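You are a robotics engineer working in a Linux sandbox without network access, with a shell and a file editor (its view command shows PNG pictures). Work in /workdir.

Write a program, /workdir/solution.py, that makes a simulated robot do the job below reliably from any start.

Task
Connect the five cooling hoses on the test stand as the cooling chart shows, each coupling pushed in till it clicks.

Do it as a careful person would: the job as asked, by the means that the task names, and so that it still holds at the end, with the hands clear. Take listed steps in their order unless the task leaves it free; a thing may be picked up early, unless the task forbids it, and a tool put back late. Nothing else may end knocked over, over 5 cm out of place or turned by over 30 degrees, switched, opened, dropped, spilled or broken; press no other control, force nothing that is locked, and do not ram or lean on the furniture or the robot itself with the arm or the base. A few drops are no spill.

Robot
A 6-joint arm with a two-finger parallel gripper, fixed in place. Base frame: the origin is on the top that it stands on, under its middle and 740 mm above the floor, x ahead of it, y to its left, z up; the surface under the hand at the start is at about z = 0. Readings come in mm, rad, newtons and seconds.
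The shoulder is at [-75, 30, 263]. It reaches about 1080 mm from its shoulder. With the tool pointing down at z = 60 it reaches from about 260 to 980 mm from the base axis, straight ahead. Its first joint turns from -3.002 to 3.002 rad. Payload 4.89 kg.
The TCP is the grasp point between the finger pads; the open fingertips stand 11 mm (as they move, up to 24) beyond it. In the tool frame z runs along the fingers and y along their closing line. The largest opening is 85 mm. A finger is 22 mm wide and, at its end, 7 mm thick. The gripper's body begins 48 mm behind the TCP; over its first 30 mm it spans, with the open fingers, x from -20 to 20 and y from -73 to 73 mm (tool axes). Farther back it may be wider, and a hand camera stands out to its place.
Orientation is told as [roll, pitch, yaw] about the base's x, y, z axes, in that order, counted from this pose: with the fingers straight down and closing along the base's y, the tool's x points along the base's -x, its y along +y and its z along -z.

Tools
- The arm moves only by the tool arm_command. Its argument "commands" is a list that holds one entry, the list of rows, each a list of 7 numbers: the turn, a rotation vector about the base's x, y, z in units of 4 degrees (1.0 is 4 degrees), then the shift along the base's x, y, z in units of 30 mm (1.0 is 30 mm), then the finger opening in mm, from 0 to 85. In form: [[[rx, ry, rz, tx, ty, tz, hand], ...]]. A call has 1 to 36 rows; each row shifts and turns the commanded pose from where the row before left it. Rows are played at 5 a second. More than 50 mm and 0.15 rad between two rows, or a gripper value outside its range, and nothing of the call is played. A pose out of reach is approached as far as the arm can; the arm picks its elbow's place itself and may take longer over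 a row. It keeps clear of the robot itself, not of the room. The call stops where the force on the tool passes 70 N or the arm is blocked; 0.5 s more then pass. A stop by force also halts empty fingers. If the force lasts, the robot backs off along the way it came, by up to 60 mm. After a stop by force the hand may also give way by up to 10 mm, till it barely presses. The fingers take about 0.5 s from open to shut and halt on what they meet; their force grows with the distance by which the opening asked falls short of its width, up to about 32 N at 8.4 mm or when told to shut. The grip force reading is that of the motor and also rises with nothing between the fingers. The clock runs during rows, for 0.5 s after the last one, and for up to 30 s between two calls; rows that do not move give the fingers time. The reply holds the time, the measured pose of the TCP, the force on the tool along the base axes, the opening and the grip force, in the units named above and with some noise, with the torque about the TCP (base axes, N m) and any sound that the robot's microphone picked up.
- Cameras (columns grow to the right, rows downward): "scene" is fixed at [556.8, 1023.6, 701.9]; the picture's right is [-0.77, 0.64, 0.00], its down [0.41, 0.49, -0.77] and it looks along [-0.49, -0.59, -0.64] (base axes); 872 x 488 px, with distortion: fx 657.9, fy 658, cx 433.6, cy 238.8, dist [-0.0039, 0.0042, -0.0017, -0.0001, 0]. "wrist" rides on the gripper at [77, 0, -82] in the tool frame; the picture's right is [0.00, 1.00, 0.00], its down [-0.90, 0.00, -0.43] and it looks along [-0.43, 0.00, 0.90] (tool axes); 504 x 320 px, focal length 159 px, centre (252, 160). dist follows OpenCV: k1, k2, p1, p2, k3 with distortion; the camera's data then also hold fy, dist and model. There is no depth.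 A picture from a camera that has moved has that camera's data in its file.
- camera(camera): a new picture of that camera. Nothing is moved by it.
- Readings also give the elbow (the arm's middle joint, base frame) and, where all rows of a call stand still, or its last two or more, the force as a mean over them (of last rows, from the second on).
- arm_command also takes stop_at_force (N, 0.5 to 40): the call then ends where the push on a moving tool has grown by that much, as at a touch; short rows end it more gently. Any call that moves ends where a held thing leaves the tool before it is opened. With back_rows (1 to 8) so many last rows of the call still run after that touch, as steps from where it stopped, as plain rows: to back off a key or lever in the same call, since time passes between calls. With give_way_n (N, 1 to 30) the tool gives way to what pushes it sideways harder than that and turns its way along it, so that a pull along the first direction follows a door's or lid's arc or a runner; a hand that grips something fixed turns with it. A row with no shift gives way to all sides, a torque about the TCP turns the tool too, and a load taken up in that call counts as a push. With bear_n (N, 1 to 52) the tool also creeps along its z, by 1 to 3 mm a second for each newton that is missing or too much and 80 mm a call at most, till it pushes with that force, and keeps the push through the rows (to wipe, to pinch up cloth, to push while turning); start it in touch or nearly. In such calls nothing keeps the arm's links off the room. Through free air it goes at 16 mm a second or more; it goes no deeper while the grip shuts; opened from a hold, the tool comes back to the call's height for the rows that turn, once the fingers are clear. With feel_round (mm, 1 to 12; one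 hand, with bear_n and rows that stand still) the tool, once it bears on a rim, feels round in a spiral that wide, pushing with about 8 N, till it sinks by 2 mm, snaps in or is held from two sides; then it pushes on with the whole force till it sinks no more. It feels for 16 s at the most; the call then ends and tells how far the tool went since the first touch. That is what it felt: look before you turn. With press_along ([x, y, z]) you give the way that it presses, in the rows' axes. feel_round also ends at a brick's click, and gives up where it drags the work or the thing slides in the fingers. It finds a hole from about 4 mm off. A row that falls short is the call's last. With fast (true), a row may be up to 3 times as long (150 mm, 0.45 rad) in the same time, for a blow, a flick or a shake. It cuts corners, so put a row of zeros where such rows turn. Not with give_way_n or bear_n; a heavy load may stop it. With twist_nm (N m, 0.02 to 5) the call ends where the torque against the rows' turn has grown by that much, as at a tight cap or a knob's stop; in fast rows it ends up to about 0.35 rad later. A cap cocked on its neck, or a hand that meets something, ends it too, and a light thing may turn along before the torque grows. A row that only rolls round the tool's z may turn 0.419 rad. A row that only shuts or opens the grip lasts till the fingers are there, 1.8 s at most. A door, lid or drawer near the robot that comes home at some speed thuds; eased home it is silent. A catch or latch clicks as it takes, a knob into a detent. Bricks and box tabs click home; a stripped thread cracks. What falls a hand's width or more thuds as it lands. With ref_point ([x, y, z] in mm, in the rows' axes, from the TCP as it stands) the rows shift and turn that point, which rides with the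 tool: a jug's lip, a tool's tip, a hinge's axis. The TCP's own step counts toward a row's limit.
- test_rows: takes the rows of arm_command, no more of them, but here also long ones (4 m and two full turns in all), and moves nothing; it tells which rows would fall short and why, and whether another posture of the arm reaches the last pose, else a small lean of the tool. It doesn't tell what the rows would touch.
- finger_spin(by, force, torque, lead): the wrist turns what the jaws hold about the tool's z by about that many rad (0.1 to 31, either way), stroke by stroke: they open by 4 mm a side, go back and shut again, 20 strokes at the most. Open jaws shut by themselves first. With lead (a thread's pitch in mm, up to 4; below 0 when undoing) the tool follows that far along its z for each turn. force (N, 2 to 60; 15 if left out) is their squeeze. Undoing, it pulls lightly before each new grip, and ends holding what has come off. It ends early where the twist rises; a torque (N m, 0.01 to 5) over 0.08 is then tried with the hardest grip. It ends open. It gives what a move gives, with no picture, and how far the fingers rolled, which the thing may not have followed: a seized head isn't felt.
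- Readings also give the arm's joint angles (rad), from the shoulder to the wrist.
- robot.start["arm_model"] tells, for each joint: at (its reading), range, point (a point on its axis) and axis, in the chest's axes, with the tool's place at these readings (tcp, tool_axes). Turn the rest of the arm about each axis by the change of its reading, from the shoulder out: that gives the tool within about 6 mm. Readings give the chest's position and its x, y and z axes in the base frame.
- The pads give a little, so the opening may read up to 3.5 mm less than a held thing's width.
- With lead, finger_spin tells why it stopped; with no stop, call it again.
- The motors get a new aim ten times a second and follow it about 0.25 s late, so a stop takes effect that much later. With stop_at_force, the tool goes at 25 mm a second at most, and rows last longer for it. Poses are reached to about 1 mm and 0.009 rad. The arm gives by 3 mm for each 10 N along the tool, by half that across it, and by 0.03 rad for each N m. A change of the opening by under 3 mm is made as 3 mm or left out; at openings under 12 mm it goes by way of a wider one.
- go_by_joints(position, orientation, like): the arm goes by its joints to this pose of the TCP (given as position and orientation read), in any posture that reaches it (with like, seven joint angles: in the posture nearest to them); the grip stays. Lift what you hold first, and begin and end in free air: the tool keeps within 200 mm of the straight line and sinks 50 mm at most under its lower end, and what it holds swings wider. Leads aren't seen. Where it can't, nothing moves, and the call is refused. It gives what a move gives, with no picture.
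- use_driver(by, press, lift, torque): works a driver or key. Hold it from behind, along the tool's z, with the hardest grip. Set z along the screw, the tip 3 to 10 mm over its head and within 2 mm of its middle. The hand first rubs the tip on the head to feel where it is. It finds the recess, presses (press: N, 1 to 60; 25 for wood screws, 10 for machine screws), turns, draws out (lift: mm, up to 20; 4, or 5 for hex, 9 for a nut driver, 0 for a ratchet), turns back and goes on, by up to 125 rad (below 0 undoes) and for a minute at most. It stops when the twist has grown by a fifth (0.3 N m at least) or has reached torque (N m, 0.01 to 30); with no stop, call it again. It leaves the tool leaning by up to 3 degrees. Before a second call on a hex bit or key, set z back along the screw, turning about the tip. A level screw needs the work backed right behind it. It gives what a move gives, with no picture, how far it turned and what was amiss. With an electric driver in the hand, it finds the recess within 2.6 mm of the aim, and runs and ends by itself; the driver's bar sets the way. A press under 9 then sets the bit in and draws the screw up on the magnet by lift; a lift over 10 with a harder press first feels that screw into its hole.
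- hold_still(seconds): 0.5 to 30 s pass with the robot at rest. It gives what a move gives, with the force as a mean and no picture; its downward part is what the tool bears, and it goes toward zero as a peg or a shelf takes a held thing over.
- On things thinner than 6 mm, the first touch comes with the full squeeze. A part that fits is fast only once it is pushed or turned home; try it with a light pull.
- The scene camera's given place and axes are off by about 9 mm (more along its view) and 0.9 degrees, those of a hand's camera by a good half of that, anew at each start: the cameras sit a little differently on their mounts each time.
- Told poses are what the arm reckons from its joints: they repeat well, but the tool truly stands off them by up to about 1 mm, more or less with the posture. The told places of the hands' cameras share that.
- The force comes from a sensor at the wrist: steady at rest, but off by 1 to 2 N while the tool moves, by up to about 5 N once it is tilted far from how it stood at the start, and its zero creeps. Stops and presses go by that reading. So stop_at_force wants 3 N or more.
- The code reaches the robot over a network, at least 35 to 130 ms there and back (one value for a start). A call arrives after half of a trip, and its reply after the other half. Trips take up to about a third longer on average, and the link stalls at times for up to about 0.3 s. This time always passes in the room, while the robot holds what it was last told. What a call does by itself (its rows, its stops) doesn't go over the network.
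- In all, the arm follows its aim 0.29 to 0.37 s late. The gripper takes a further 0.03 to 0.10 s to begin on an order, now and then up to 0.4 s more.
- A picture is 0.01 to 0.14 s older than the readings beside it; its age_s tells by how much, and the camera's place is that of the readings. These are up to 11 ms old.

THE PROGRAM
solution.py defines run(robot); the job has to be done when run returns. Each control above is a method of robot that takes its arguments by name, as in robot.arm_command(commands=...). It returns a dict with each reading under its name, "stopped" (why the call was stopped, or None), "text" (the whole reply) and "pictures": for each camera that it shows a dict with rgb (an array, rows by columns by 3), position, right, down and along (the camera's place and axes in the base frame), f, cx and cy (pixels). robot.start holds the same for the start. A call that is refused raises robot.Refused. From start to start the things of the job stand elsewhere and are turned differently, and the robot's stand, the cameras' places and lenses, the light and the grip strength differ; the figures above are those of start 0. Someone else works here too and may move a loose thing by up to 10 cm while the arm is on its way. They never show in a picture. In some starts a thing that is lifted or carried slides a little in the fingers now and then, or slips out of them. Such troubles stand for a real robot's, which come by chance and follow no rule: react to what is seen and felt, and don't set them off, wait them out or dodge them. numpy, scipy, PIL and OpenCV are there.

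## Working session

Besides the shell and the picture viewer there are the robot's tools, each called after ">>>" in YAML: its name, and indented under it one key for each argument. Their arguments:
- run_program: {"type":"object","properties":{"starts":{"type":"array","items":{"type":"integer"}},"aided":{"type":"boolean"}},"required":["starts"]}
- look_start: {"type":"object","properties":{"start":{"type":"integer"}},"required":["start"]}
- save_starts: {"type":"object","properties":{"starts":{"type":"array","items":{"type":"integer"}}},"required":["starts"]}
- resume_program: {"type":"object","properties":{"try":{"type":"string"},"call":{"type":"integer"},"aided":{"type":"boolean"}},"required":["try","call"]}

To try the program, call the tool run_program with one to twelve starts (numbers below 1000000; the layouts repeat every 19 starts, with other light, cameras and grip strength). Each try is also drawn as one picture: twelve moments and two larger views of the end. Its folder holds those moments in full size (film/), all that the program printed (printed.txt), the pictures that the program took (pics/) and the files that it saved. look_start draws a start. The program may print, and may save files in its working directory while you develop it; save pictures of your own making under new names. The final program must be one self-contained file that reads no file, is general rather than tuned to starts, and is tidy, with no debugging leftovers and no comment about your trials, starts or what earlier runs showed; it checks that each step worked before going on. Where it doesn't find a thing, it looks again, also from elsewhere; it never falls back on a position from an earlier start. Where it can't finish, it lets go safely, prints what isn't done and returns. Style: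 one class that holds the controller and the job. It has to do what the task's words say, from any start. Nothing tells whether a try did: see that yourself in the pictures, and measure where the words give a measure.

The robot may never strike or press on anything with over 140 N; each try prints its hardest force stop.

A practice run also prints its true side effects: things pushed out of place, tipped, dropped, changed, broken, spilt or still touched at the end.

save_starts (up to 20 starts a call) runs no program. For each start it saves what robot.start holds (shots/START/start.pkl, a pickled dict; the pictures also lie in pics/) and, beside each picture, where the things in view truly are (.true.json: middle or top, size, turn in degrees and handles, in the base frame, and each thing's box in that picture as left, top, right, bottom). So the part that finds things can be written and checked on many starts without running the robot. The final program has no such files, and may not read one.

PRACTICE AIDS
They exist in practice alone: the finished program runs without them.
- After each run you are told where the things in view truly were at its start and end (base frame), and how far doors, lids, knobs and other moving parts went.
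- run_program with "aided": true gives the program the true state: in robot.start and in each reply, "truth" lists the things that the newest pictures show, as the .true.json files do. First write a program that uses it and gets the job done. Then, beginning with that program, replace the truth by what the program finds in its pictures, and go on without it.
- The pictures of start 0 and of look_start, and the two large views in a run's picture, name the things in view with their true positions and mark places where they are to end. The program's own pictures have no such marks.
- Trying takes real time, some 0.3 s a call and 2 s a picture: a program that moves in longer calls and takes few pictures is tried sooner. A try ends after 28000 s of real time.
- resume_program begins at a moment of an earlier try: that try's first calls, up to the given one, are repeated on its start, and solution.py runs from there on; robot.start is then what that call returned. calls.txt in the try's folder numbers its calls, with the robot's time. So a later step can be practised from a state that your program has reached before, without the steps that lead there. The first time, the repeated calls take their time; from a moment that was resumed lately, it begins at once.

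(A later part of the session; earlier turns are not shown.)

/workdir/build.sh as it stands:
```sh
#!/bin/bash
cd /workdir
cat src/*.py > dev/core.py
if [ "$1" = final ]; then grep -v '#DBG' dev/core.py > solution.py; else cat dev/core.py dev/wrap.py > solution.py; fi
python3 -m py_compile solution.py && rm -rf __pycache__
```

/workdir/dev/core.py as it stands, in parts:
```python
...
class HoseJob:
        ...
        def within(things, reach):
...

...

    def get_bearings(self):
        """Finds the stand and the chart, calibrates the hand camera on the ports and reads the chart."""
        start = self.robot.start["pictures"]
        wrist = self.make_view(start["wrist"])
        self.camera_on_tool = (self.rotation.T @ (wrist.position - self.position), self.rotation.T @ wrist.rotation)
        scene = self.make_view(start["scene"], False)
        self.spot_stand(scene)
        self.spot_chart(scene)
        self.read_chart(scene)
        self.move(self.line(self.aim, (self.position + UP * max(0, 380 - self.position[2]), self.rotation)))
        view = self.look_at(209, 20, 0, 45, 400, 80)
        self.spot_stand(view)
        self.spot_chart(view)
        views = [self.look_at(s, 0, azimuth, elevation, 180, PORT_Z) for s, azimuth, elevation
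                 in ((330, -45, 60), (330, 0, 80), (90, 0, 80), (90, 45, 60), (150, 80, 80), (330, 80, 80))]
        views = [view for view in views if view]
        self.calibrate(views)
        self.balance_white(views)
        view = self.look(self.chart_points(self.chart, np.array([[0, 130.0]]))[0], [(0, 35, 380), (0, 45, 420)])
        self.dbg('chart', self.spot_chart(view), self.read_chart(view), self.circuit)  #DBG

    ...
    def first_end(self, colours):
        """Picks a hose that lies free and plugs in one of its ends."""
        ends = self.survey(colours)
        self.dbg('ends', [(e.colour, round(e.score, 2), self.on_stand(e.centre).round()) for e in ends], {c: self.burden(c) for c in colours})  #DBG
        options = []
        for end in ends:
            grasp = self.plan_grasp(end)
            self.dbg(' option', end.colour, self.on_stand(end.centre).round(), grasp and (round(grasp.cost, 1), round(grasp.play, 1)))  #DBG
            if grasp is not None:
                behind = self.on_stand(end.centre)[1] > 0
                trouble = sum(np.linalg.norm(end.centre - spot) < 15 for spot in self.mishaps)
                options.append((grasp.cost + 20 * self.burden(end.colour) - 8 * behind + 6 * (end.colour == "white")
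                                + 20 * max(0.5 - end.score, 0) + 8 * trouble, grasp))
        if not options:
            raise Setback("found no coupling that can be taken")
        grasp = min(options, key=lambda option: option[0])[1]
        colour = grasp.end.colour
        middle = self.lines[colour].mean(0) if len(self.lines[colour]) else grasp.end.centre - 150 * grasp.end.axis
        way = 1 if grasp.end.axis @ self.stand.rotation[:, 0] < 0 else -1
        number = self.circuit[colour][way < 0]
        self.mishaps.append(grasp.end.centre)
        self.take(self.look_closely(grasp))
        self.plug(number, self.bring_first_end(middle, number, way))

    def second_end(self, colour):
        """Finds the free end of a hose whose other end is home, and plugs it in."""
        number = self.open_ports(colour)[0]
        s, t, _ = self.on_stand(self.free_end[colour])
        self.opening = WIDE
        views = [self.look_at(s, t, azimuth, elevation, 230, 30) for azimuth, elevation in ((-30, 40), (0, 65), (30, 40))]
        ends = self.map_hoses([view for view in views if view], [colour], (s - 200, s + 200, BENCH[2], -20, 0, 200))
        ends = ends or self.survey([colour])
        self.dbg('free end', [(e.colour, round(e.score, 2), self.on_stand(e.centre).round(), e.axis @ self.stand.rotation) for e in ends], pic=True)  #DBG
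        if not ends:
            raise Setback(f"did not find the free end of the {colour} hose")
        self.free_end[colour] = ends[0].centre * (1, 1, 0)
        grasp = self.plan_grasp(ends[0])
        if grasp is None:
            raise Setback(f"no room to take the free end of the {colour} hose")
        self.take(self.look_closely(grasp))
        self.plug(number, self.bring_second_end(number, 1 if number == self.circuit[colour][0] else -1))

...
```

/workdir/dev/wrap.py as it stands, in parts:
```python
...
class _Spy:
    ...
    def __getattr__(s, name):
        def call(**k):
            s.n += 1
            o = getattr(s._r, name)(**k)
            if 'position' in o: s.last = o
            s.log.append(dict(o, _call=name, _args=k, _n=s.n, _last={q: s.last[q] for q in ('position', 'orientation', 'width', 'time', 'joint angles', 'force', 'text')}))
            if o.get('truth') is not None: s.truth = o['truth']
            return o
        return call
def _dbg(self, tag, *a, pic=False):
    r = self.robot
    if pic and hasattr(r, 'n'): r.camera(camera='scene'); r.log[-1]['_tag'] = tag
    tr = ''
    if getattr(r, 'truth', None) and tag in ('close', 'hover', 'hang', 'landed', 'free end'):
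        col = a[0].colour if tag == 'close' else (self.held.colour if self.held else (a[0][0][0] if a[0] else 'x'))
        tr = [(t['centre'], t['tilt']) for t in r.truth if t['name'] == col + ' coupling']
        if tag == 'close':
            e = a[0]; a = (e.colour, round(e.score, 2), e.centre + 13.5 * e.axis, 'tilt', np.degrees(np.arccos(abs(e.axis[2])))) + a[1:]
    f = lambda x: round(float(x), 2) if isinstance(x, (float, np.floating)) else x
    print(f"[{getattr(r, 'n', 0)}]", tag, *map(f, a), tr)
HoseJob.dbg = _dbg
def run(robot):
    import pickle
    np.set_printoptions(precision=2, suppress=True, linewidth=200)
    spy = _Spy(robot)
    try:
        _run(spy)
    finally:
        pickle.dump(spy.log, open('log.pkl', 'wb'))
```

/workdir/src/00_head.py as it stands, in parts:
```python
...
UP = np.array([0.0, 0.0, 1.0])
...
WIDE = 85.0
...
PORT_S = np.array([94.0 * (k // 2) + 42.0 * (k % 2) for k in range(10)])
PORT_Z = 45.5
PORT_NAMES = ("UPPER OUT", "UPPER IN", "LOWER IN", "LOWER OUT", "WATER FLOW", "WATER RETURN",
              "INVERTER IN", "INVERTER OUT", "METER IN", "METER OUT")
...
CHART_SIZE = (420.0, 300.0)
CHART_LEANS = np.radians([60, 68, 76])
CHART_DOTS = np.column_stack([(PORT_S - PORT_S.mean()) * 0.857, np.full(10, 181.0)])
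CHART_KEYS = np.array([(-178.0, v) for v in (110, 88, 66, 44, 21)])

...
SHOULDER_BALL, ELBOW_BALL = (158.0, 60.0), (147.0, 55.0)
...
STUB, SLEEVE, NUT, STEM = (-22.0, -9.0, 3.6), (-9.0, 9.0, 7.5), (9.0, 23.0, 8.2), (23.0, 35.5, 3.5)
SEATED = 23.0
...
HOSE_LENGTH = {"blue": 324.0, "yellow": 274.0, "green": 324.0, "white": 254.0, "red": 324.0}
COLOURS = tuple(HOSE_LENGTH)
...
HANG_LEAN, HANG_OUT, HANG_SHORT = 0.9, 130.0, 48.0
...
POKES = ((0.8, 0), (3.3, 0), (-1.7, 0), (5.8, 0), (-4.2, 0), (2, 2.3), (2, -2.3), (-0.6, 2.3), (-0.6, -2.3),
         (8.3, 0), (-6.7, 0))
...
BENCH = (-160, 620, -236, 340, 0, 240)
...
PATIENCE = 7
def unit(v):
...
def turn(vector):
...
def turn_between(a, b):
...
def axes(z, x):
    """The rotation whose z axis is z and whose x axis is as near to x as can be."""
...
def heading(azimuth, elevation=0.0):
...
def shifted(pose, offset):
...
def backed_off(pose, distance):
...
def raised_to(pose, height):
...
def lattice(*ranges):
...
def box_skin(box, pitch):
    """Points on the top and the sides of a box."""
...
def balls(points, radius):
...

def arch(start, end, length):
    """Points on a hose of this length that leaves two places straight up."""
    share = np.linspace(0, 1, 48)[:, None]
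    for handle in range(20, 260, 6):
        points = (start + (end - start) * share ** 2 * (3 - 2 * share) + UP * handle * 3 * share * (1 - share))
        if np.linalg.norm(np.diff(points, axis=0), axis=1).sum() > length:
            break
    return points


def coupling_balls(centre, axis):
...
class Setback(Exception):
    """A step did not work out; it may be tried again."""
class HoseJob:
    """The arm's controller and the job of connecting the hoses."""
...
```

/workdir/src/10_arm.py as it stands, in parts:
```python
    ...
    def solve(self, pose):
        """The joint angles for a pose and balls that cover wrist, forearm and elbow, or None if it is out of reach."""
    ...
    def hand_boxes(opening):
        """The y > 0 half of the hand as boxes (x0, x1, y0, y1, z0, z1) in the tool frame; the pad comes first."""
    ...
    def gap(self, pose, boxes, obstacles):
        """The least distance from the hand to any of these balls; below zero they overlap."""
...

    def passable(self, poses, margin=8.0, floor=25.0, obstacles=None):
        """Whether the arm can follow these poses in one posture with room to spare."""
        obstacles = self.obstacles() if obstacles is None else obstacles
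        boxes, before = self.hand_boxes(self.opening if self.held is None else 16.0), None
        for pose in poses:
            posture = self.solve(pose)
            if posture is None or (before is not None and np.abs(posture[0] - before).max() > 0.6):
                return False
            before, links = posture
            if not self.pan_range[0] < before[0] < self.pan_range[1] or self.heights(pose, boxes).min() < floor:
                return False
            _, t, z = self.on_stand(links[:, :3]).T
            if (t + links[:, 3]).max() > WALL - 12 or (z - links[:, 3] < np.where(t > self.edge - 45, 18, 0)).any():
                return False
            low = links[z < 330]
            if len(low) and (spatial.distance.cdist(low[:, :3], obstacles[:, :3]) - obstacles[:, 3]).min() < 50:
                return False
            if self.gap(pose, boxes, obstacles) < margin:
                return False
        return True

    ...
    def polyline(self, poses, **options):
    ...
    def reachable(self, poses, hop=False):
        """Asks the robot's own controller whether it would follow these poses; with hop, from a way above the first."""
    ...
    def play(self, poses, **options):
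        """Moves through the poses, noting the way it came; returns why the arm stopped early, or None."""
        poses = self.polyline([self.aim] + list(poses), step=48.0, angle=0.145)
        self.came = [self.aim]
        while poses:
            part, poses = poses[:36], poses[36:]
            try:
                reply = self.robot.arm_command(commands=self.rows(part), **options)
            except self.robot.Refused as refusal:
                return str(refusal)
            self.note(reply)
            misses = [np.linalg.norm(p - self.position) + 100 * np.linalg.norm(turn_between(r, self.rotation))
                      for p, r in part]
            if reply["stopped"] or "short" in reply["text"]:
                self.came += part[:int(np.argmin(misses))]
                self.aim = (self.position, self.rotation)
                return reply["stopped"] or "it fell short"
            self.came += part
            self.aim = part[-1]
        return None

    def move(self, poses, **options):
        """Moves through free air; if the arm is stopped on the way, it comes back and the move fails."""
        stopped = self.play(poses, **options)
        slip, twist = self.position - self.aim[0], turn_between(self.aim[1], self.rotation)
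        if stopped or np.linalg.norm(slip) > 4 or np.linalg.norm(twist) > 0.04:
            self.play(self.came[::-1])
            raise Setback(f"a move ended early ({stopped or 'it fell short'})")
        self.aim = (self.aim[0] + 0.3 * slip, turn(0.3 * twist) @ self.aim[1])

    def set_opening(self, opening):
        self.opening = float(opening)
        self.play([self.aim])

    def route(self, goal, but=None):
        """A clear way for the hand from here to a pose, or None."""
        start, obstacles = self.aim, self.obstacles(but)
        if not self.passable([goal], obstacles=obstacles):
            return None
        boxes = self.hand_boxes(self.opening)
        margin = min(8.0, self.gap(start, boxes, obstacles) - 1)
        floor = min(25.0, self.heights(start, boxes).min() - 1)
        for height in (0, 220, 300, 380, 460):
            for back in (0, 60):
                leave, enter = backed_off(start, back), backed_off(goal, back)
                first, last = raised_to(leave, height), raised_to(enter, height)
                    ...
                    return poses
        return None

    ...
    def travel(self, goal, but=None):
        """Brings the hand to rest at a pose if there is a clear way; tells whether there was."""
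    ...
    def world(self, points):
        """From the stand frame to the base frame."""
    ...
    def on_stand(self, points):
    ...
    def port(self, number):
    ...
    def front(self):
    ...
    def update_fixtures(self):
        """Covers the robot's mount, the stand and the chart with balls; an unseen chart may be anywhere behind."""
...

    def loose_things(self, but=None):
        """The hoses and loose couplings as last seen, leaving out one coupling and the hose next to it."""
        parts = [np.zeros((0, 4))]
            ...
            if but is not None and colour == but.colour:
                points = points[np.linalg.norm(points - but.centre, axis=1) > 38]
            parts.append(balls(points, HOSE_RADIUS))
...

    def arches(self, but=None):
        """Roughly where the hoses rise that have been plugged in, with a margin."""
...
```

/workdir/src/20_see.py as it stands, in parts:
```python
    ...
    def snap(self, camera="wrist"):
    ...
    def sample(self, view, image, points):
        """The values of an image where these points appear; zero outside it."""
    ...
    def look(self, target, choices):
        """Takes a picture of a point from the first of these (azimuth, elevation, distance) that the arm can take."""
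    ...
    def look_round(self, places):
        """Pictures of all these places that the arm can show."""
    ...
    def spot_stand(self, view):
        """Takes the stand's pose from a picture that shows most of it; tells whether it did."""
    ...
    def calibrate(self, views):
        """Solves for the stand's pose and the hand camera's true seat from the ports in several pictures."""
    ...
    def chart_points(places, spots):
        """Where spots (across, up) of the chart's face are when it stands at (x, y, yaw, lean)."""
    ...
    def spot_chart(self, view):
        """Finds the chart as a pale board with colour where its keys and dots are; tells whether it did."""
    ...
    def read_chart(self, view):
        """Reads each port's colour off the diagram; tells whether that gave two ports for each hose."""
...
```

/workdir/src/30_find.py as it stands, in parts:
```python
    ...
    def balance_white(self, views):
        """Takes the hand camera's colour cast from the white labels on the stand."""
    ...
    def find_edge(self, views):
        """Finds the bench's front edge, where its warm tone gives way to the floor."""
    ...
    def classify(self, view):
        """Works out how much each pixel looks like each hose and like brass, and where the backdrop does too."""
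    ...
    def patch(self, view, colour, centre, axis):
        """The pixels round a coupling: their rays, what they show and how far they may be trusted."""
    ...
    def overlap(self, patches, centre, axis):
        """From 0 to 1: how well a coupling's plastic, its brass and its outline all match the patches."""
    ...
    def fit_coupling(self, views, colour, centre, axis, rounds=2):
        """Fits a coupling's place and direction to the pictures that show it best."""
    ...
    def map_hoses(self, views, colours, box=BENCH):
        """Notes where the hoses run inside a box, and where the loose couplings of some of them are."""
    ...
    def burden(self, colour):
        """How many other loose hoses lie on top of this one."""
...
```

```bash
cd /workdir; python3 - <<'E'
def sub(path, old, new, count=1):
    s=open(path).read(); assert old in s, (path, old); open(path,'w').write(s.replace(old,new,count))
A='src/10_arm.py'
sub(A,'''            if reply["stopped"] or "short" in reply["text"]:''','''            if reply["stopped"] or "out of reach" in reply["text"]:''')
sub(A,'''            self.play(self.came[::-1])
            raise''','''            self.play(self.came[::-1])
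            self.aim = (self.position, self.rotation)
            raise''')
sub(A,'''    def set_opening(self''','''    def feel(self, goal, step, force):
        """Goes straight toward a pose in short rows till something is felt; returns how far short of it that was."""
        start = self.aim
        if not self.play(self.line(start, goal, step=step), stop_at_force=force):
            return 0.0
        way = unit(goal[0] - start[0])
        self.aim = (start[0] + way * ((self.position - start[0]) @ way), goal[1])
        return float(np.linalg.norm(goal[0] - self.aim[0]))

    def set_opening(self''')
E
cat > src/25_chart.py <<'E'
    # ---------------------------------------------------------------- keeping the shoulder off the chart

    def chart_views(self):
        """Pictures of the chart's face, from one direction after another."""
        self.opening = WIDE
        for choice in ((0, 35, 380), (0, 45, 420), (30, 45, 400), (-30, 45, 400), (0, 65, 400), (55, 50, 380),
                       (-55, 50, 380), (60, 65, 350), (0, 85, 350), (70, 80, 330)):
            middle = self.world([260, 280, 130]) if self.chart is None else self.chart_points(self.chart, CHART_MIDDLE)[0]
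            view = self.look(middle, [choice])
            if view is not None:
                yield view

    def find_chart(self):
        return any(self.spot_chart(view) for view in self.chart_views())

    def shoulder_gaps(self, chart, pans):
        """How far the shoulder's housing stays from the chart at these angles of the first joint."""
        width, height = CHART_SIZE
        face = self.chart_points(chart, lattice(np.linspace(-width / 2, width / 2, 43), np.linspace(150, height, 16)))
        left, radius = SHOULDER_BALL
        return np.min([spatial.distance.cdist(self.arm.shoulder + share * left * heading(pans + np.pi / 2), face).min(1)
                       for share in (0.7, 1.0)], axis=0) - radius

    def shoulder_room(self, chart):
        """The least of those gaps while the arm works round the stand."""
        x, y, _ = (self.world(lattice([-40, 470], [-330, 120], [0])) - self.arm.shoulder).T
        pans = np.arctan2(y, x) - np.arcsin(np.minimum(self.arm.side / np.hypot(x, y), 1))
        return self.shoulder_gaps(chart, np.linspace(pans.min(), pans.max(), 60)).min()

    def mind_shoulder(self):
        """Limits the first joint to the angles that it can get to without the shoulder nearing the chart."""
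        pans, now = np.linspace(-np.pi, np.pi, 361), self.joints[0]
        margin = min(18, self.shoulder_gaps(self.chart, np.array([now]))[0] - 2)
        barred = pans[self.shoulder_gaps(self.chart, pans) < margin]
        self.pan_range = (barred[barred < now].max(initial=-np.pi), barred[barred > now].min(initial=np.pi))

    def chart_grip(self, chart, side, height, tilt):
        """The pose with the pads on both faces of the chart, at its left (-1) or right (+1) edge."""
        across, up, normal = (turn(UP * chart[2]) @ turn([chart[3], 0, 0])).T
        point = self.chart_points(chart, np.array([[side * (CHART_SIZE[0] / 2 - 4), height]]))[0] - 2 * normal
        return point, axes(-np.cos(tilt) * side * across - np.sin(tilt) * up, up)

    def slide_chart(self, targets, side):
        """Takes the chart by an edge and slides it to the first of these places that the arm can; tells if it did."""
        self.opening = 40.0
        grips = [(height, tilt) for height in (80, 60, 110) for tilt in (0.5, 0.35, 0.2)]
        for target, grip in ((target, grip) for target in targets for grip in grips):
            first, last = [self.chart_grip(place, side, *grip) for place in (self.chart, target)]
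            ready, clear = [shifted(pose, 72 * side * heading(place[2]))
                            for pose, place in ((first, self.chart), (last, target))]
            way = self.polyline([ready, first, last, clear])
            if (self.passable(way, 0.0, 12.0, self.mount) and self.route(ready) is not None
                    and self.reachable(way, hop=True) and self.travel(ready)):
                break
        else:
            return False
        if self.feel(first, 5.0, 4) > 12:
            self.play([ready])
            raise Setback("the fingers did not get round the chart's edge")
        self.set_opening(0)
        if not self.play(self.line(self.aim, last, step=4.0, angle=0.02), stop_at_force=25):
            self.chart = target
            self.update_fixtures()
        self.set_opening(40)
        self.play(self.line(self.aim, shifted(self.aim, clear[0] - last[0]), step=12.0))
        return True

    def far_side(self):
        """Which way along the stand leads away from the robot."""
        return np.sign(PORT_S.mean() - self.on_stand(self.arm.shoulder)[0])

    def make_room(self):
        """Slides the chart a little away from the robot if it stands where the shoulder has to swing."""
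        for _ in range(3):
            self.mind_shoulder()
            if not self.find_chart() or self.shoulder_room(self.chart) > 2:
                break
            self.mind_shoulder()
            self.chart_home = self.chart if self.chart_home is None else self.chart_home
            skew, away = self.chart[2] - self.stand.yaw, self.far_side() * self.stand.rotation[:2, 0]
            targets = [self.chart + (*(distance * away), -share * skew, 0)
                       for distance in range(25, 150, 12) for share in (0, 0.5, 1)]
            self.dbg('make room', self.chart, self.shoulder_room(self.chart))  #DBG
            if not self.slide_chart([place for place in targets if self.shoulder_room(place) > 14], self.far_side()):
                break
        self.pan_range = (-np.pi, np.pi)
        self.dbg('room', self.chart, self.shoulder_room(self.chart))  #DBG

    def put_chart_back(self):
        """Slides the chart back to where it stood, if it had to be moved."""
        for _ in range(3):
            if self.chart_home is None or not self.find_chart():
                return
            miss = self.chart - self.chart_home
            self.dbg('chart back', miss)  #DBG
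            if np.hypot(*miss[:2]) < 20 and abs(miss[2]) < 0.1:
                return
            if not self.slide_chart([self.chart_home + share * miss for share in (0, 0.25)], self.far_side()):
                raise Setback("the hand cannot get at the chart to put it back")
            self.mind_shoulder()
E
cat > src/40_hand.py <<'E'

    # ---------------------------------------------------------------- taking a coupling

    @staticmethod
    def holding(grip, centre, axis, side):
        """The tool pose at which the held coupling has this centre and axis, with the hand on the given side of it."""
        rotation = axes(axis, side) @ axes(grip.axis, np.cross(grip.axis, (0, 1, 0))).T
        return centre - rotation @ grip.centre, rotation

    def grasp_poses(self, end):
        """Ways to have a sleeve between the pads, just behind the nut, with the fingertips clear of the bench."""
        shut = self.hand_boxes(15.0)
        frame = axes(end.axis, UP + 0.3 * self.front() * abs(end.axis[2]))
        for roll in np.radians([0] + [sign * k for k in (4, 8, 13, 20, *range(30, 181, 15)) for sign in (1, -1)]):
            side = frame @ heading(roll)
            for slant in np.radians([86, 80, 74, 66, 58]):
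                axis = np.array([-np.sin(slant), 0, np.cos(slant)])
                for depth in (8.0, 6.0, 4.5, 3.2, 2.2, 1.2, 0.3):
                    grip = Record(colour=end.colour, axis=axis, centre=np.array([-11, 0, 23.7 - depth]) - 7.5 * axis)
                    pose = self.holding(grip, end.centre, end.axis, side)
                    heights = self.heights(pose, shut)
                    if heights[0] > 0.9 and heights[1:].min() > 2 and heights[4:].min() > 12:
                        yield Record(grip=grip, pose=pose, side=side, slant=slant, depth=depth)
                        break

    def plan_grasp(self, end, near=None):
        """The roomiest good grasp of a coupling, or None. With `near`, only grasps much like that one count."""
        solids, loose = within(self.solids(), end.centre, 420), within(self.loose_things(end), end.centre, 300)
        upright = turn(unit(np.cross(end.axis, -UP)) * np.arccos(np.clip(-end.axis[2], -1, 1)))
        options = []
        for grasp in self.grasp_poses(end):
            if near is not None and np.linalg.norm(turn_between(near.pose[1], grasp.pose[1])) > 0.3:
                continue
            twist = np.arccos(np.clip(upright @ grasp.side @ self.front(), -1, 1))
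            flaws = (1.2 * max(3.2 - grasp.depth, 0) + 6 * abs(grasp.slant - 1.35) + 1.5 * twist * (end.axis[2] < -0.5)
                     + 3 * abs(grasp.pose[1][2, 1]))
            options.append((flaws, grasp))
        best = None
        for flaws, grasp in sorted(options, key=lambda option: option[0]):
            if (best is not None and flaws > best.cost) or self.solve(grasp.pose) is None:
                continue
            for opening, offset in ((32, 0), (26, 0), (26, 2.5), (26, -2.5), (22, 0), (32, 5.5), (32, -5.5)):
                pose = shifted(grasp.pose, offset * grasp.pose[1][:, 1])
                boxes, way = self.hand_boxes(opening), [backed_off(pose, back) for back in (0, 12, 30, 60)]
                swept = boxes.copy()
                swept[0, 2] = 0
                room = min(self.gap(step, boxes, solids) for step in way)
                if room < 1.0 or self.heights(pose, boxes).min() < 0.6:
                    continue
                play = min(self.gap(step, swept, loose) for step in way)
                cost = (flaws + max(5 - room, 0) + 1.2 * max(3 - play, 0)
                        + 0.5 * max(7 - (opening - 17) / 2 + abs(offset), 0) + 0.15 * abs(offset))
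                if (best is None or cost < best.cost) and self.passable(way[::3], 0.5, 0.0, solids):
                    best = Record(**{**vars(grasp), "pose": pose}, opening=opening, cost=cost, end=end)
        return best

    def look_closely(self, grasp):
        """Measures the coupling afresh, from aside and from just before the grasp, and returns the grasp to make."""
        end = grasp.end
        self.opening = float(grasp.opening)
        ready = next((pose for pose in (backed_off(grasp.pose, back) for back in (55, 75, 100, 130, 170))
                      if self.passable([pose], obstacles=self.obstacles(end))), None)
        if ready is None:
            raise Setback(f"no room for the hand before the {end.colour} coupling")
        self.opening = 45.0
        views = []
        for swing in ((0.55, 0, 0), (-0.55, 0, 0), (0, 0.5, 0), (0, -0.5, 0), (0.35, 0, 0), (-0.35, 0, 0)):
            spin = turn(ready[1] @ swing)
            aside = backed_off((end.centre + spin @ (ready[0] - end.centre), spin @ ready[1]), 10)
            if len(views) < 2 and self.travel(aside):
                views.append(self.snap())
        self.opening = float(grasp.opening)
        if not self.travel(ready, end):
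            raise Setback(f"no clear way to the {end.colour} coupling")
        views.append(self.snap())
        seen = self.fit_coupling(views, end.colour, end.centre, end.axis, rounds=3)
        last = self.patch(views[-1], end.colour, seen.centre, seen.axis)
        self.dbg('close', seen, last and self.overlap([last], seen.centre, seen.axis))  #DBG
        if seen.score < 0.3 or last is None or self.overlap([last], seen.centre, seen.axis) < 0.2:
            raise Setback(f"the {end.colour} coupling is not where it was seen")
        end.centre, end.axis = seen.centre, seen.axis
        better = self.plan_grasp(end, grasp)
        if better is None:
            raise Setback(f"no room to take the {end.colour} coupling")
        return better

    def take(self, grasp):
        """Closes the fingers on a coupling."""
        colour = grasp.grip.colour
        self.opening = float(grasp.opening)
        self.move([backed_off(grasp.pose, 45), backed_off(grasp.pose, 24)])
        short = self.feel(grasp.pose, 3.0, 6)
        if short > 2.0:
            self.play([backed_off(grasp.pose, 55)])
            raise Setback(f"the fingers met something {short:.0f} mm before the {colour} coupling")
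        self.set_opening(0)
        self.held, self.way_back = grasp.grip, []
        self.dbg('taken', grasp.cost, grasp.opening, np.degrees(grasp.slant), grasp.depth, self.width, short)  #DBG
        self.lines[colour] = np.zeros((0, 3))
        self.ends = [end for end in self.ends if end.colour != colour]
        if not 13.0 < self.width < 18.3:
            raise Setback(f"the fingers did not close on the {colour} coupling alone")

    def let_go(self):
        """Opens the fingers a little and draws them straight back."""
        self.held = None
        self.set_opening(max(self.width + 11, 26))
        clear = backed_off(self.aim, 30)
        self.play(self.line(self.aim, clear, step=10.0) + self.line(clear, backed_off(clear, 45), step=25.0))

    def put_down(self):
        """Brings what is held back to the bench and lets go of it there."""
        if self.way_back and self.width > 2.5:
            self.play(self.way_back)
        self.let_go()

    # ---------------------------------------------------------------- pushing a coupling into the open

    def openness(self, centre, things):
        """How much room there is round a coupling at this place; tall things take more of it."""
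        distance = np.linalg.norm(things[:, :2] - centre[:2], axis=1) - things[:, 3]
        near = (things[:, 2] > 3) & (things[:, 2] < 90)
        return min((distance - 0.4 * things[:, 2])[near].min(initial=45), self.on_stand(centre)[1] - self.edge - 15)

    def plan_push(self, end):
        """Poses (before, after) for the shut fingertips to push a hemmed-in coupling sideways, or None."""
        solids, middle = within(self.solids(), end.centre, 420), end.centre + 3 * end.axis
        others = np.vstack([solids, within(self.loose_things(end, whole=True), end.centre, 120)])
        boxes, own = self.hand_boxes(0.0), coupling_balls(end.centre, end.axis)
        across = unit(np.cross(UP, end.axis))
        shifts = [side * distance * across for side in (1, -1) for distance in (22, 30, 38)]
        shifts = [shift for shift in shifts
                  if spatial.distance.cdist(np.linspace(middle + shift / 3, middle + shift, 5), solids[:, :3]).min() > 7]
        for shift in sorted(shifts, key=lambda shift: -self.openness(middle + shift, others)):
            if self.openness(middle + shift, others) < self.openness(middle, others) + 8:
                break
            way = unit(shift)
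            for level in (max(middle[2] - 4.5, 2.5), middle[2] + 4.2):
                for tilt, slide, flip in lattice([0.15, 0, 0.35, -0.25], [0, -7, 7], [1, -1]):
                    rotation = axes(-np.cos(tilt) * UP - np.sin(tilt) * way, flip * way)
                    edge = middle + slide * end.axis - (10.5 + 6 * max(tilt, 0)) * way + (level - middle[2]) * UP
                    before = (edge - rotation @ (11 * flip, 0, 23.7), rotation)
                    after = shifted(before, shift + 3 * way)
                    steps = [backed_off(before, 70), backed_off(before, 30), before, after, backed_off(after, 70)]
                    if (self.gap(before, boxes, np.vstack([others, own])) > 0.7
                            and self.passable(steps, 0.7, 1.0, solids, opening=0.0)):
                        return before, after
        return None

    def push_aside(self, end, before, after):
        self.opening = 0.0
        if not any(self.travel(backed_off(before, back), end) for back in (70, 110, 160)):
            raise Setback(f"no clear way to push the {end.colour} coupling")
        self.move([backed_off(before, 22)])
        short = self.feel(before, 2.5, 5)
        if short < 3:
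            self.feel(backed_off(after, short + 0.5 * (short > 0)), 4.0, 14)
        self.dbg('pushed', end.colour, short, self.position - after[0], pic=True)  #DBG
        self.play([backed_off(shifted(self.aim, -2 * unit(after[0] - before[0])), 15), backed_off(self.aim, 70)])

    # ---------------------------------------------------------------- bringing it to its port

    def in_hand(self):
        """Where the held coupling is: (centre, axis, the side that the hand is on)."""
        position, rotation = self.aim
        axis = rotation @ self.held.axis
        return position + rotation @ self.held.centre, axis, np.cross(axis, rotation[:, 1])

    def carry(self, poses):
        """Moves with a coupling in the fingers, and fails if it is lost on the way."""
        stopped = self.play(poses)
        self.way_back = self.came[::-1] + self.way_back
        if self.width < 12.5:
            raise Setback(f"the {self.held.colour} coupling slipped out of the fingers")
        if stopped:
            raise Setback(f"carrying ended early ({stopped})")

    def eased(self, poses, step=24.0):
        """The way through these poses with a gentle start and stop, so that a hanging hose hardly swings."""
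        fine = [poses[0]] + self.polyline(poses, step=step / 12, angle=0.1 / 12, about=self.held.centre)
        count = int(np.ceil(len(fine) / 12 * 1.3)) + 2
        pace = np.cumsum(np.minimum(np.sin(np.pi * (np.arange(count) + 0.5) / count) * 2.2, 1))
        return [fine[int(round(share))] for share in pace / pace[-1] * (len(fine) - 1)]

    def over_port(self, number, side, height, before=0.0):
        """The pose with the held coupling upright and its tip this high over a port, or that far in front of it."""
        centre = self.port(number) + UP * (STEM[1] + height) + before * self.front()
        return self.holding(self.held, centre, -UP, side)

    def side_for(self, number, way):
        """From which side the hand can plug into a port; it leans away from where the hose runs (way: +1 or -1)."""
        solids = self.solids()
        for yaw in sorted(np.arange(-48, 49, 8), key=lambda yaw: abs(yaw + 7 * way)):
            side = turn(UP * np.radians(yaw)) @ self.front()
            poses = [self.over_port(number, side, *place) for place in ((25, 70), (8, 0), (-17, 0))]
            room = min(self.gap(pose, self.hand_boxes(27), solids) for pose in poses + [backed_off(poses[-1], 40)])
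            if room > 2 and self.passable(poses, 2.0, 15.0, solids) and self.reachable(poses, hop=True):
                return side
        raise Setback(f"the hand cannot get at {PORT_NAMES[number]}")

    def landing(self, colour, number, way):
        """A clear spot in front of the stand, toward the hose's other port, on which to stand its free end."""
        spots = lattice(PORT_S[number] + way * np.arange(70, 200, 8), np.arange(-175, -95, 6), [0])
        span = np.hypot(spots[:, 0] - PORT_S[number], spots[:, 1])
        things = np.vstack([self.loose_things(), self.mount])
        room = spatial.distance.cdist(self.world(spots)[:, :2], things[:, :2]) - things[:, 3]
        mount = room[:, -len(self.mount):].min(1)
        merit = (np.minimum(room.min(1), 22) - np.abs(span - 0.25 * HOSE_LENGTH[colour] - 100) / 2.5
                 - np.abs(spots[:, 1] + 125) / 5 - np.maximum(self.edge + 60 - spots[:, 1], 0)
                 - np.maximum(110 - mount, 0) / 2)
        return self.world(spots[np.argmax(merit)])

    def crossings(self, start, goal):
        """Ways from start to goal for the tip of a hanging hose, as (height, waypoints), the best first."""
        things = np.vstack([balls(self.world(box_skin((-36, 454, -40, 50, 0, 62), 20)), 0), self.arches(),
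                            self.loose_things()])
        (s0, t0, _), (s1, t1, _) = self.on_stand(start), self.on_stand(goal)
        options = []
        for points in [[(s0, t0), (s1, t1)]] + [[(s0, t0), (s, t0), (s, t1), (s1, t1)] for s in range(60, 480, 40)]:
            points = self.world(np.column_stack([points, np.zeros(len(points))]))
            track = np.vstack([np.linspace(a, b, 20) for a, b in zip(points, points[1:])])
            near = spatial.distance.cdist(things[:, :2], track[:, :2]).min(1) < 40 + things[:, 3]
            height = (things[near, 2] + things[near, 3]).max(initial=0) + 25
            options.append((height + 0.15 * np.linalg.norm(np.diff(points, axis=0), axis=1).sum(), height, points))
        return [option[1:] for option in sorted(options, key=lambda option: option[0])]

    def hanging(self, spot, along, side, height):
        """The pose at which the held hose hangs over toward `along`, with its free tip this high over a spot."""
        lean = turn(np.cross(UP, along) * HANG_LEAN)
        centre = spot - HANG_OUT * along + UP * (HOSE_LENGTH[self.held.colour] - HANG_SHORT + height)
        return self.holding(self.held, centre, -lean @ UP, lean @ side)

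    def bring_first_end(self, middle, number, way):
        """Lifts the hose clear, stands its free end on the bench in front, and brings the held end before its port."""
        colour, along = self.held.colour, way * self.stand.rotation[:, 0]
        side, spot = self.side_for(number, way), self.landing(colour, number, way)
        lifted = shifted(self.aim, 40 * unit(UP + self.in_hand()[2]))
        lift, solids, obstacles = self.eased([self.aim, lifted], 14.0), self.solids(), self.obstacles()
        for (height, track), upright in ((option, upright) for option in self.crossings(middle, spot)
                                         for upright in (0, 150, 250)):
            hung = [self.hanging(point, along, side, height) for point in track]
            over = self.eased([lifted, raised_to(lifted, upright)] + hung)
            down = self.eased([hung[-1], self.hanging(spot, along, side, -15), self.over_port(number, side, 45, 75)], 16.0)
            high = [pose for pose in over if pose[0][2] > lifted[0][2] + 60]
            if (self.passable(over + down, 4.0, 15.0, solids) and self.passable(high, 0.0, 15.0, obstacles)
                    and self.reachable(lift + over + down)):
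                break
        else:
            raise Setback(f"no clear way to carry the {colour} hose")
        self.free_end[colour] = spot
        self.carry(lift)
        self.carry(over + hung[-1:] * 5)
        self.dbg('hang', self.on_stand(spot), height, upright, pic=True)  #DBG
        self.carry(down)
        flat = self.holding(self.held, spot - 0.92 * HOSE_LENGTH[colour] * along + 28 * UP, -along, UP)
        back = self.eased([self.aim, raised_to(flat, 90), flat], 16.0)
        if self.passable(back, 4.0, 10.0, solids):
            self.way_back = back
        return side

    def bring_second_end(self, number, way):
        """Carries the free end along the front of the stand to its port."""
        centre = self.in_hand()[0]
        side = self.side_for(number, way)
        lifted = shifted(self.aim, UP * max(30, (70 if self.on_stand(centre)[1] < -45 else 130) - centre[2]))
        before = self.over_port(number, side, 25, 75)
        for obstacles in (np.vstack([self.solids(), self.arches(self.held)]), self.solids()):
            for height in (0, 130, 170, 210):
                poses = self.eased([lifted, raised_to(lifted, height), raised_to(before, height), before], 20.0)
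                if self.passable(poses, 3.0, 10.0, obstacles) and self.reachable(poses):
                    self.carry(self.eased([self.aim, lifted], 14.0))
                    self.carry(poses)
                    return side
        raise Setback(f"no clear way to carry the {self.held.colour} hose")

    # ---------------------------------------------------------------- plugging it in

    def depth_in(self, number):
        """How far the held coupling's tip is below the mouth of a port, if it has not moved in the fingers."""
        tip = self.position + self.rotation @ (self.held.centre + STEM[1] * self.held.axis)
        return self.port(number)[2] - tip[2]

    def press(self, idle):
        """Goes a step deeper, giving way to what pushes sideways."""
        self.play([shifted(self.aim, 0.1 * (self.force - idle) * (1, 1, 0) - 2 * UP)])

    def poke(self, number, above):
        """Lowers the tip from a pose over a port and, if it meets the bore, pushes it in; tells whether it met it."""
        self.carry([above] * 3)
        idle, self.heard = self.force, ""
        self.feel(shifted(above, UP * (self.depth_in(number) - 8)), 1.5, 7)
        touch = self.depth_in(number)
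        log = []  #DBG
        for step in range(14):
            if "snap" in self.heard or self.force[2] - idle[2] > 42:
                break
            if step == 2 and self.depth_in(number) < min(touch + 1.0, 7.5):
                self.dbg('rim', touch, log)  #DBG
                return False
            self.press(idle)
            log.append('%.1f/%.0f' % (self.depth_in(number), self.force[2] - idle[2]))  #DBG
        self.dbg('in', touch, ' '.join(log), self.force - idle, self.heard, self.width)  #DBG
        self.play([shifted(self.aim, (self.force - idle) * (0.1, 0.1, 0.18))])
        return True

    def plug(self, number, side):
        """Feels for a port's bore, pushes the held coupling in till it clicks, and lets go."""
        colour, height, jams = self.held.colour, 14.0, 0
        self.carry(self.eased([self.aim, self.over_port(number, side, 20, 30), self.over_port(number, side, height)], 14.0))
        self.dbg('hover', self.snap() and self.in_hand()[0] + 13.5 * self.in_hand()[1], self.width)  #DBG
        for away, sideways in POKES:
            above = shifted(self.over_port(number, side, height), sideways * np.cross(UP, side) - away * side)
            if not self.poke(number, above):
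                height = 4 - self.depth_in(number)
            elif "snap" in self.heard:
                self.plugged[number] = colour
                self.let_go()
                return
            else:
                jams += 1
            self.play(self.line(self.aim, raised_to(self.aim, self.over_port(number, side, height)[0][2]), step=6.0))
            if jams == 2:
                break
        self.carry([self.over_port(number, side, 14)])
        raise Setback(f"the {colour} coupling did not click into {PORT_NAMES[number]}")
E
cat > src/90_job.py <<'E'

    # ---------------------------------------------------------------- the job

    def open_ports(self, colour):
        return [number for number in self.circuit[colour] if number not in self.plugged]

    def glances(self):
        """Pictures in which to look for the stand: those of the start, then new ones with the hand raised and turned."""
        yield self.snap("scene")
        yield self.snap()
        start = self.aim
        for spin in (0.0, 1.3, -1.3, 2.4, -2.4):
            poses = self.line(self.aim, (raised_to(start, 370)[0], turn(UP * spin) @ start[1]))
            if self.reachable(poses):
                self.move(poses + poses[-1:])
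                yield self.snap("scene")
                yield self.snap()

    def get_bearings(self):
        """Finds the stand and the chart, calibrates the hand camera on the ports and reads the chart."""
        self.opening = WIDE
        scene = next((view for view in self.glances() if self.spot_stand(view)), None)
        if scene is None:
            raise Setback("did not find the stand")
        if self.spot_chart(scene) and self.shoulder_room(self.chart) < 25:
            self.make_room()
        for view in self.look_round([(209, 20, 0, 45, 400, 80)]):
            self.spot_stand(view)
            self.spot_chart(view)
        views = self.look_round([(s, 0, azimuth, elevation, 180, PORT_Z) for s, azimuth, elevation in (
            (330, -45, 60), (330, 0, 80), (90, 0, 80), (90, 45, 60), (150, 80, 80), (330, 80, 80))])
        if not self.calibrate(views):
            raise Setback("did not make out the ports")
        self.balance_white(views)
        if not any(self.spot_chart(view) and self.read_chart(view) for view in self.chart_views()):
            raise Setback("could not read the chart")
        self.dbg('bearings', self.stand.origin, self.stand.top, self.chart, self.circuit)  #DBG

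    def survey(self, colours):
        """Pictures the bench and finds the loose couplings of these hoses; after setbacks, from more places."""
        retry = max(self.setbacks[colour] for colour in colours)
        behind = retry or any(not len(self.lines[colour]) or (self.on_stand(self.lines[colour])[:, 1] > -30).any()
                              for colour in colours)
        places = [(330, -130, 0, 75, 250), (90, -130, 0, 75, 250), (130, -110, -15, 45, 280), (300, -110, 15, 45, 280)]
        if behind:
            self.find_chart()
            places += [(330, 100, 0, 80, 270), (90, 100, 0, 80, 270)]
        if retry > 1:
            veer = (25, -25, 50, -50)[retry % 4]
            places += [(s, t, veer, 65, 240) for s, t in ((0, -110), (210, -110), (460, -110), (460, 100), (210, 100))]
        views = self.look_round(places)
        self.find_edge(views)
        self.ends = []
        return self.map_hoses(views, colours)

    def choose(self, ends):
        """The best next move: (end, grasp, None) to take a coupling, or (end, None, push) to push one into the open."""
        def handicap(end):
            failures = sum(np.linalg.norm(end.centre - spot) < 15 for spot in self.tried)
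            return (20 * self.burden(end.colour) - 12 * (self.on_stand(end.centre)[1] > 0) + 4 * (end.colour == "white")
                    + 20 * max(0.5 - end.score, 0) + 5 * failures)

        best = (np.inf, None)
        for extra, end in sorted(((handicap(end), end) for end in ends), key=lambda option: option[0]):
            grasp = self.plan_grasp(end) if extra < best[0] else None
            if grasp is not None and extra + grasp.cost < best[0]:
                best = (extra + grasp.cost, (end, grasp, None))
            push = self.plan_push(end) if extra + 7 < best[0] else None
            if push is not None:
                best = (extra + 7, (end, None, push))
        self.dbg('ends', ' '.join('%s%.2f@%d,%d,%d' % (e.colour[0], e.score, *self.on_stand(e.centre)) for e in ends), best[0], best[1] and (best[1][0].colour, self.on_stand(best[1][0].centre).round(), 'push' if best[1][2] else 'grasp'))  #DBG
        if best[1] is None:
            raise Setback("found no coupling that can be taken")
        return best[1]

    def pick_up(self, ends):
        """Takes the handiest of these couplings and returns it, or pushes one into the open and returns None."""
        end, grasp, push = self.choose(ends)
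        self.working_on = [end.colour]
        self.tried.append(end.centre)
        if push is not None:
            self.setbacks[end.colour] += 0.4
            self.push_aside(end, *push)
            return None
        self.take(self.look_closely(grasp))
        return end

    def first_end(self, colours):
        """Picks a hose that lies free and plugs in one of its ends."""
        ends = self.survey(colours)
        end = self.pick_up(ends)
        if end is None:
            return
        far = next((other.centre for other in ends if other.colour == end.colour and other is not end),
                   end.centre - HOSE_LENGTH[end.colour] * end.axis)
        way = 1 if end.axis @ self.stand.rotation[:, 0] < 0 else -1
        number = self.circuit[end.colour][way < 0]
        self.plug(number, self.bring_first_end((end.centre + far) / 2, number, way))

    def second_end(self, colour):
        """Finds the free end of a hose whose other end is home, and plugs it in."""
        number = self.open_ports(colour)[0]
        s, t, _ = self.on_stand(self.free_end[colour])
        views = self.look_round([(s, t, azimuth, elevation, 230, 30) for azimuth, elevation in ((-30, 40), (0, 65), (30, 40))])
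        ends = self.map_hoses(views, [colour], (s - 200, s + 200, BENCH[2], max(t + 100, -20), 0, 200))
        ends = ends or self.survey([colour])
        if ends:
            self.free_end[colour] = ends[0].centre * (1, 1, 0)
        if self.pick_up(ends) is not None:
            self.plug(number, self.bring_second_end(number, 1 if number == self.circuit[colour][0] else -1))

    def looks_plugged(self, views, number):
        """Whether the pictures show a sleeve of the right colour seated on a port."""
        colour, centre = self.plugged[number], self.port(number) + UP * SEATED
        shown = []
        for view in views:
            self.classify(view)
            spots = centre + np.outer([-6, -2, 2], UP) + 7 * unit((view.position - centre) * (1, 1, 0))
            if self.sample(view, view.free, spots).min() > 0.99:
                shown.append(self.sample(view, view.maps, spots)[:, COLOURS.index(colour)].mean())
        self.dbg('  seated', number, colour, np.array(shown)) if max(shown, default=0) < 0.7 else 0  #DBG
        return max(shown, default=0) > 0.3

    def inspect(self):
        """Looks at all ports, and reopens the job where a port looks empty and its coupling is found lying loose."""
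        views = self.look_round([(s, 0, 0, elevation, 260, 60) for s, elevation in ((80, 35), (210, 45), (340, 35))])
        for number in [number for number in self.plugged if not self.looks_plugged(views, number)]:
            for end in self.survey([self.plugged[number]]):
                self.free_end[self.plugged.pop(number)] = end.centre * (1, 1, 0)
                return False
        return True

    def step(self):
        """Does the next part of the job; tells whether there is more to do."""
        if not self.circuit:
            self.working_on = list(COLOURS)
            self.get_bearings()
            self.setbacks = dict.fromkeys(COLOURS, 0)
        waiting = [colour for colour in COLOURS if self.open_ports(colour) and self.setbacks[colour] < PATIENCE]
        begun = [colour for colour in waiting if len(self.open_ports(colour)) == 1]
        self.working_on = begun[:1] or waiting or list(COLOURS)
        if begun:
            self.second_end(begun[0])
        elif waiting:
            self.first_end(waiting)
        elif self.inspect():
            self.put_chart_back()
            return False
        return True

    def work(self):
        while min(self.setbacks.values()) < PATIENCE:
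            try:
                if not self.step():
                    break
            except Setback as setback:
                print("Setback:", setback)
                self.dbg('setback', pic=True)  #DBG
                for colour in self.working_on:
                    self.setbacks[colour] += 1
                if self.held is not None:
                    self.put_down()
        missing = [name for number, name in enumerate(PORT_NAMES) if number not in self.plugged]
        print("Not connected: " + ", ".join(missing) if missing else "All five hoses are connected.")


def run(robot):
    HoseJob(robot).work()
E
python3 - <<'E'
def sub(path, old, new, count=1):
    s=open(path).read(); assert old in s, (path, old); open(path,'w').write(s.replace(old,new,count))
sub('src/00_head.py','CHART_LEANS = np.radians([60, 68, 76])\n','CHART_LEANS = np.radians([60, 68, 76])\nCHART_MIDDLE = np.array([[0.0, 130.0]])\n')
sub('src/00_head.py','def arch(start','''def within(things, centre, reach):
    return things[np.linalg.norm(things[:, :3] - centre, axis=1) < reach]


def arch(start''')
A='src/10_arm.py'
sub(A,'def passable(self, poses, margin=8.0, floor=25.0, obstacles=None):','def passable(self, poses, margin=8.0, floor=25.0, obstacles=None, opening=None):')
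sub(A,'''        boxes, before = self.hand_boxes(self.opening if self.held is None else 16.0), None
''','''        opening = max(self.opening, 16.0) if opening is None else opening
        boxes, before = self.hand_boxes(opening), None
''')
sub(A,'''        boxes = self.hand_boxes(self.opening)
        margin''','''        boxes = self.hand_boxes(max(self.opening, 16.0))
        margin''')
sub(A,'''    def loose_things(self, but=None):
        """The hoses and loose couplings as last seen, leaving out one coupling and the hose next to it."""''','''    def loose_things(self, but=None, whole=False):
        """The hoses and loose couplings as last seen, leaving out one coupling and its hose, next to it or whole."""''')
sub(A,'''but.centre, axis=1) > 38]''','''but.centre, axis=1) > (np.inf if whole else 38)]''')
sub('src/40_hand.py','self.passable(way[::3], 0.5, 0.0, solids):','self.passable(way[::3], 0.5, 0.0, solids, opening):')
sub('src/90_job.py','retry = max(self.setbacks[colour] for colour in colours)','retry = int(max(self.setbacks[colour] for colour in colours))')
s=open('dev/wrap.py').read()
i=s.index('def _dbg'); k=s.index('HoseJob.dbg')
s=s[:i]+'''def _dbg(self, tag, *a, pic=False):
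    r = self.robot
    if not hasattr(r, 'n'):
        print(tag, *a); return
    if pic: r.camera(camera='scene'); r.log[-1]['_tag'] = tag
    tr = ''
    T = lambda col: [t for t in (r.truth or []) if t['name'] == col + ' coupling']
    def nearest(col, p):
        c = T(col)
        return min(c, key=lambda t: np.linalg.norm(t['centre'] - p)) if c else None
    if tag == 'close':
        e = a[0]; t = nearest(e.colour, e.centre + 13.5 * e.axis)
        a = (e.colour, e.score, a[1], 'tilt %.0f' % np.degrees(np.arccos(abs(e.axis[2]))))
        if t: tr = 'err', ((t['centre'] - e.centre - 13.5 * e.axis) @ self.stand.rotation).round(1), t['tilt']
    if tag == 'hover':
        t = nearest(self.held.colour, a[0])
        if t: tr = 'err', ((t['centre'] - a[0]) @ self.stand.rotation).round(1), t['tilt']
        a = a[1:]
    if tag == 'hang':
        tr = [self.on_stand(t['centre']).round() for t in T(self.held.colour)]
    f = lambda x: round(float(x), 2) if isinstance(x, (float, np.floating)) else x
    line = ' '.join(map(str, (f"[{r.n}|{r.last['time']:.0f}]", tag, *map(f, a), tr))).replace('array', '').replace('np.float64', '')
    r.lines.append(line)
'''+s[k:]
s=s.replace("s.n = 0\n","s.n = 0; s.lines = []\n").replace("        pickle.dump(spy.log","        open('dbg.txt', 'w').write('\\n'.join(spy.lines) + '\\n')\n        pickle.dump(spy.log")
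s=s.replace("            if o.get('truth') is not None","            for l in o['text'].splitlines():\n                if 'leant' in l or 'out of reach, app' in l or 'thud' in l or (l.startswith('stopped') and 'as much as was asked' not in l): s.lines.append(f'[{s.n}] !! ' + l[:160])\n            if o.get('truth') is not None")
open('dev/wrap.py','w').write(s)
E
sed -i "s/self.dbg('setback', pic=True)/self.dbg('SETBACK', setback, pic=True)/" src/90_job.py; ./build.sh; du -sh runs/009_start9 runs; df -h /workdir | tail -1
```

```text
97M	runs/009_start9
489M	runs
/dev/vda        252G  2.2G   79G   3% /
```

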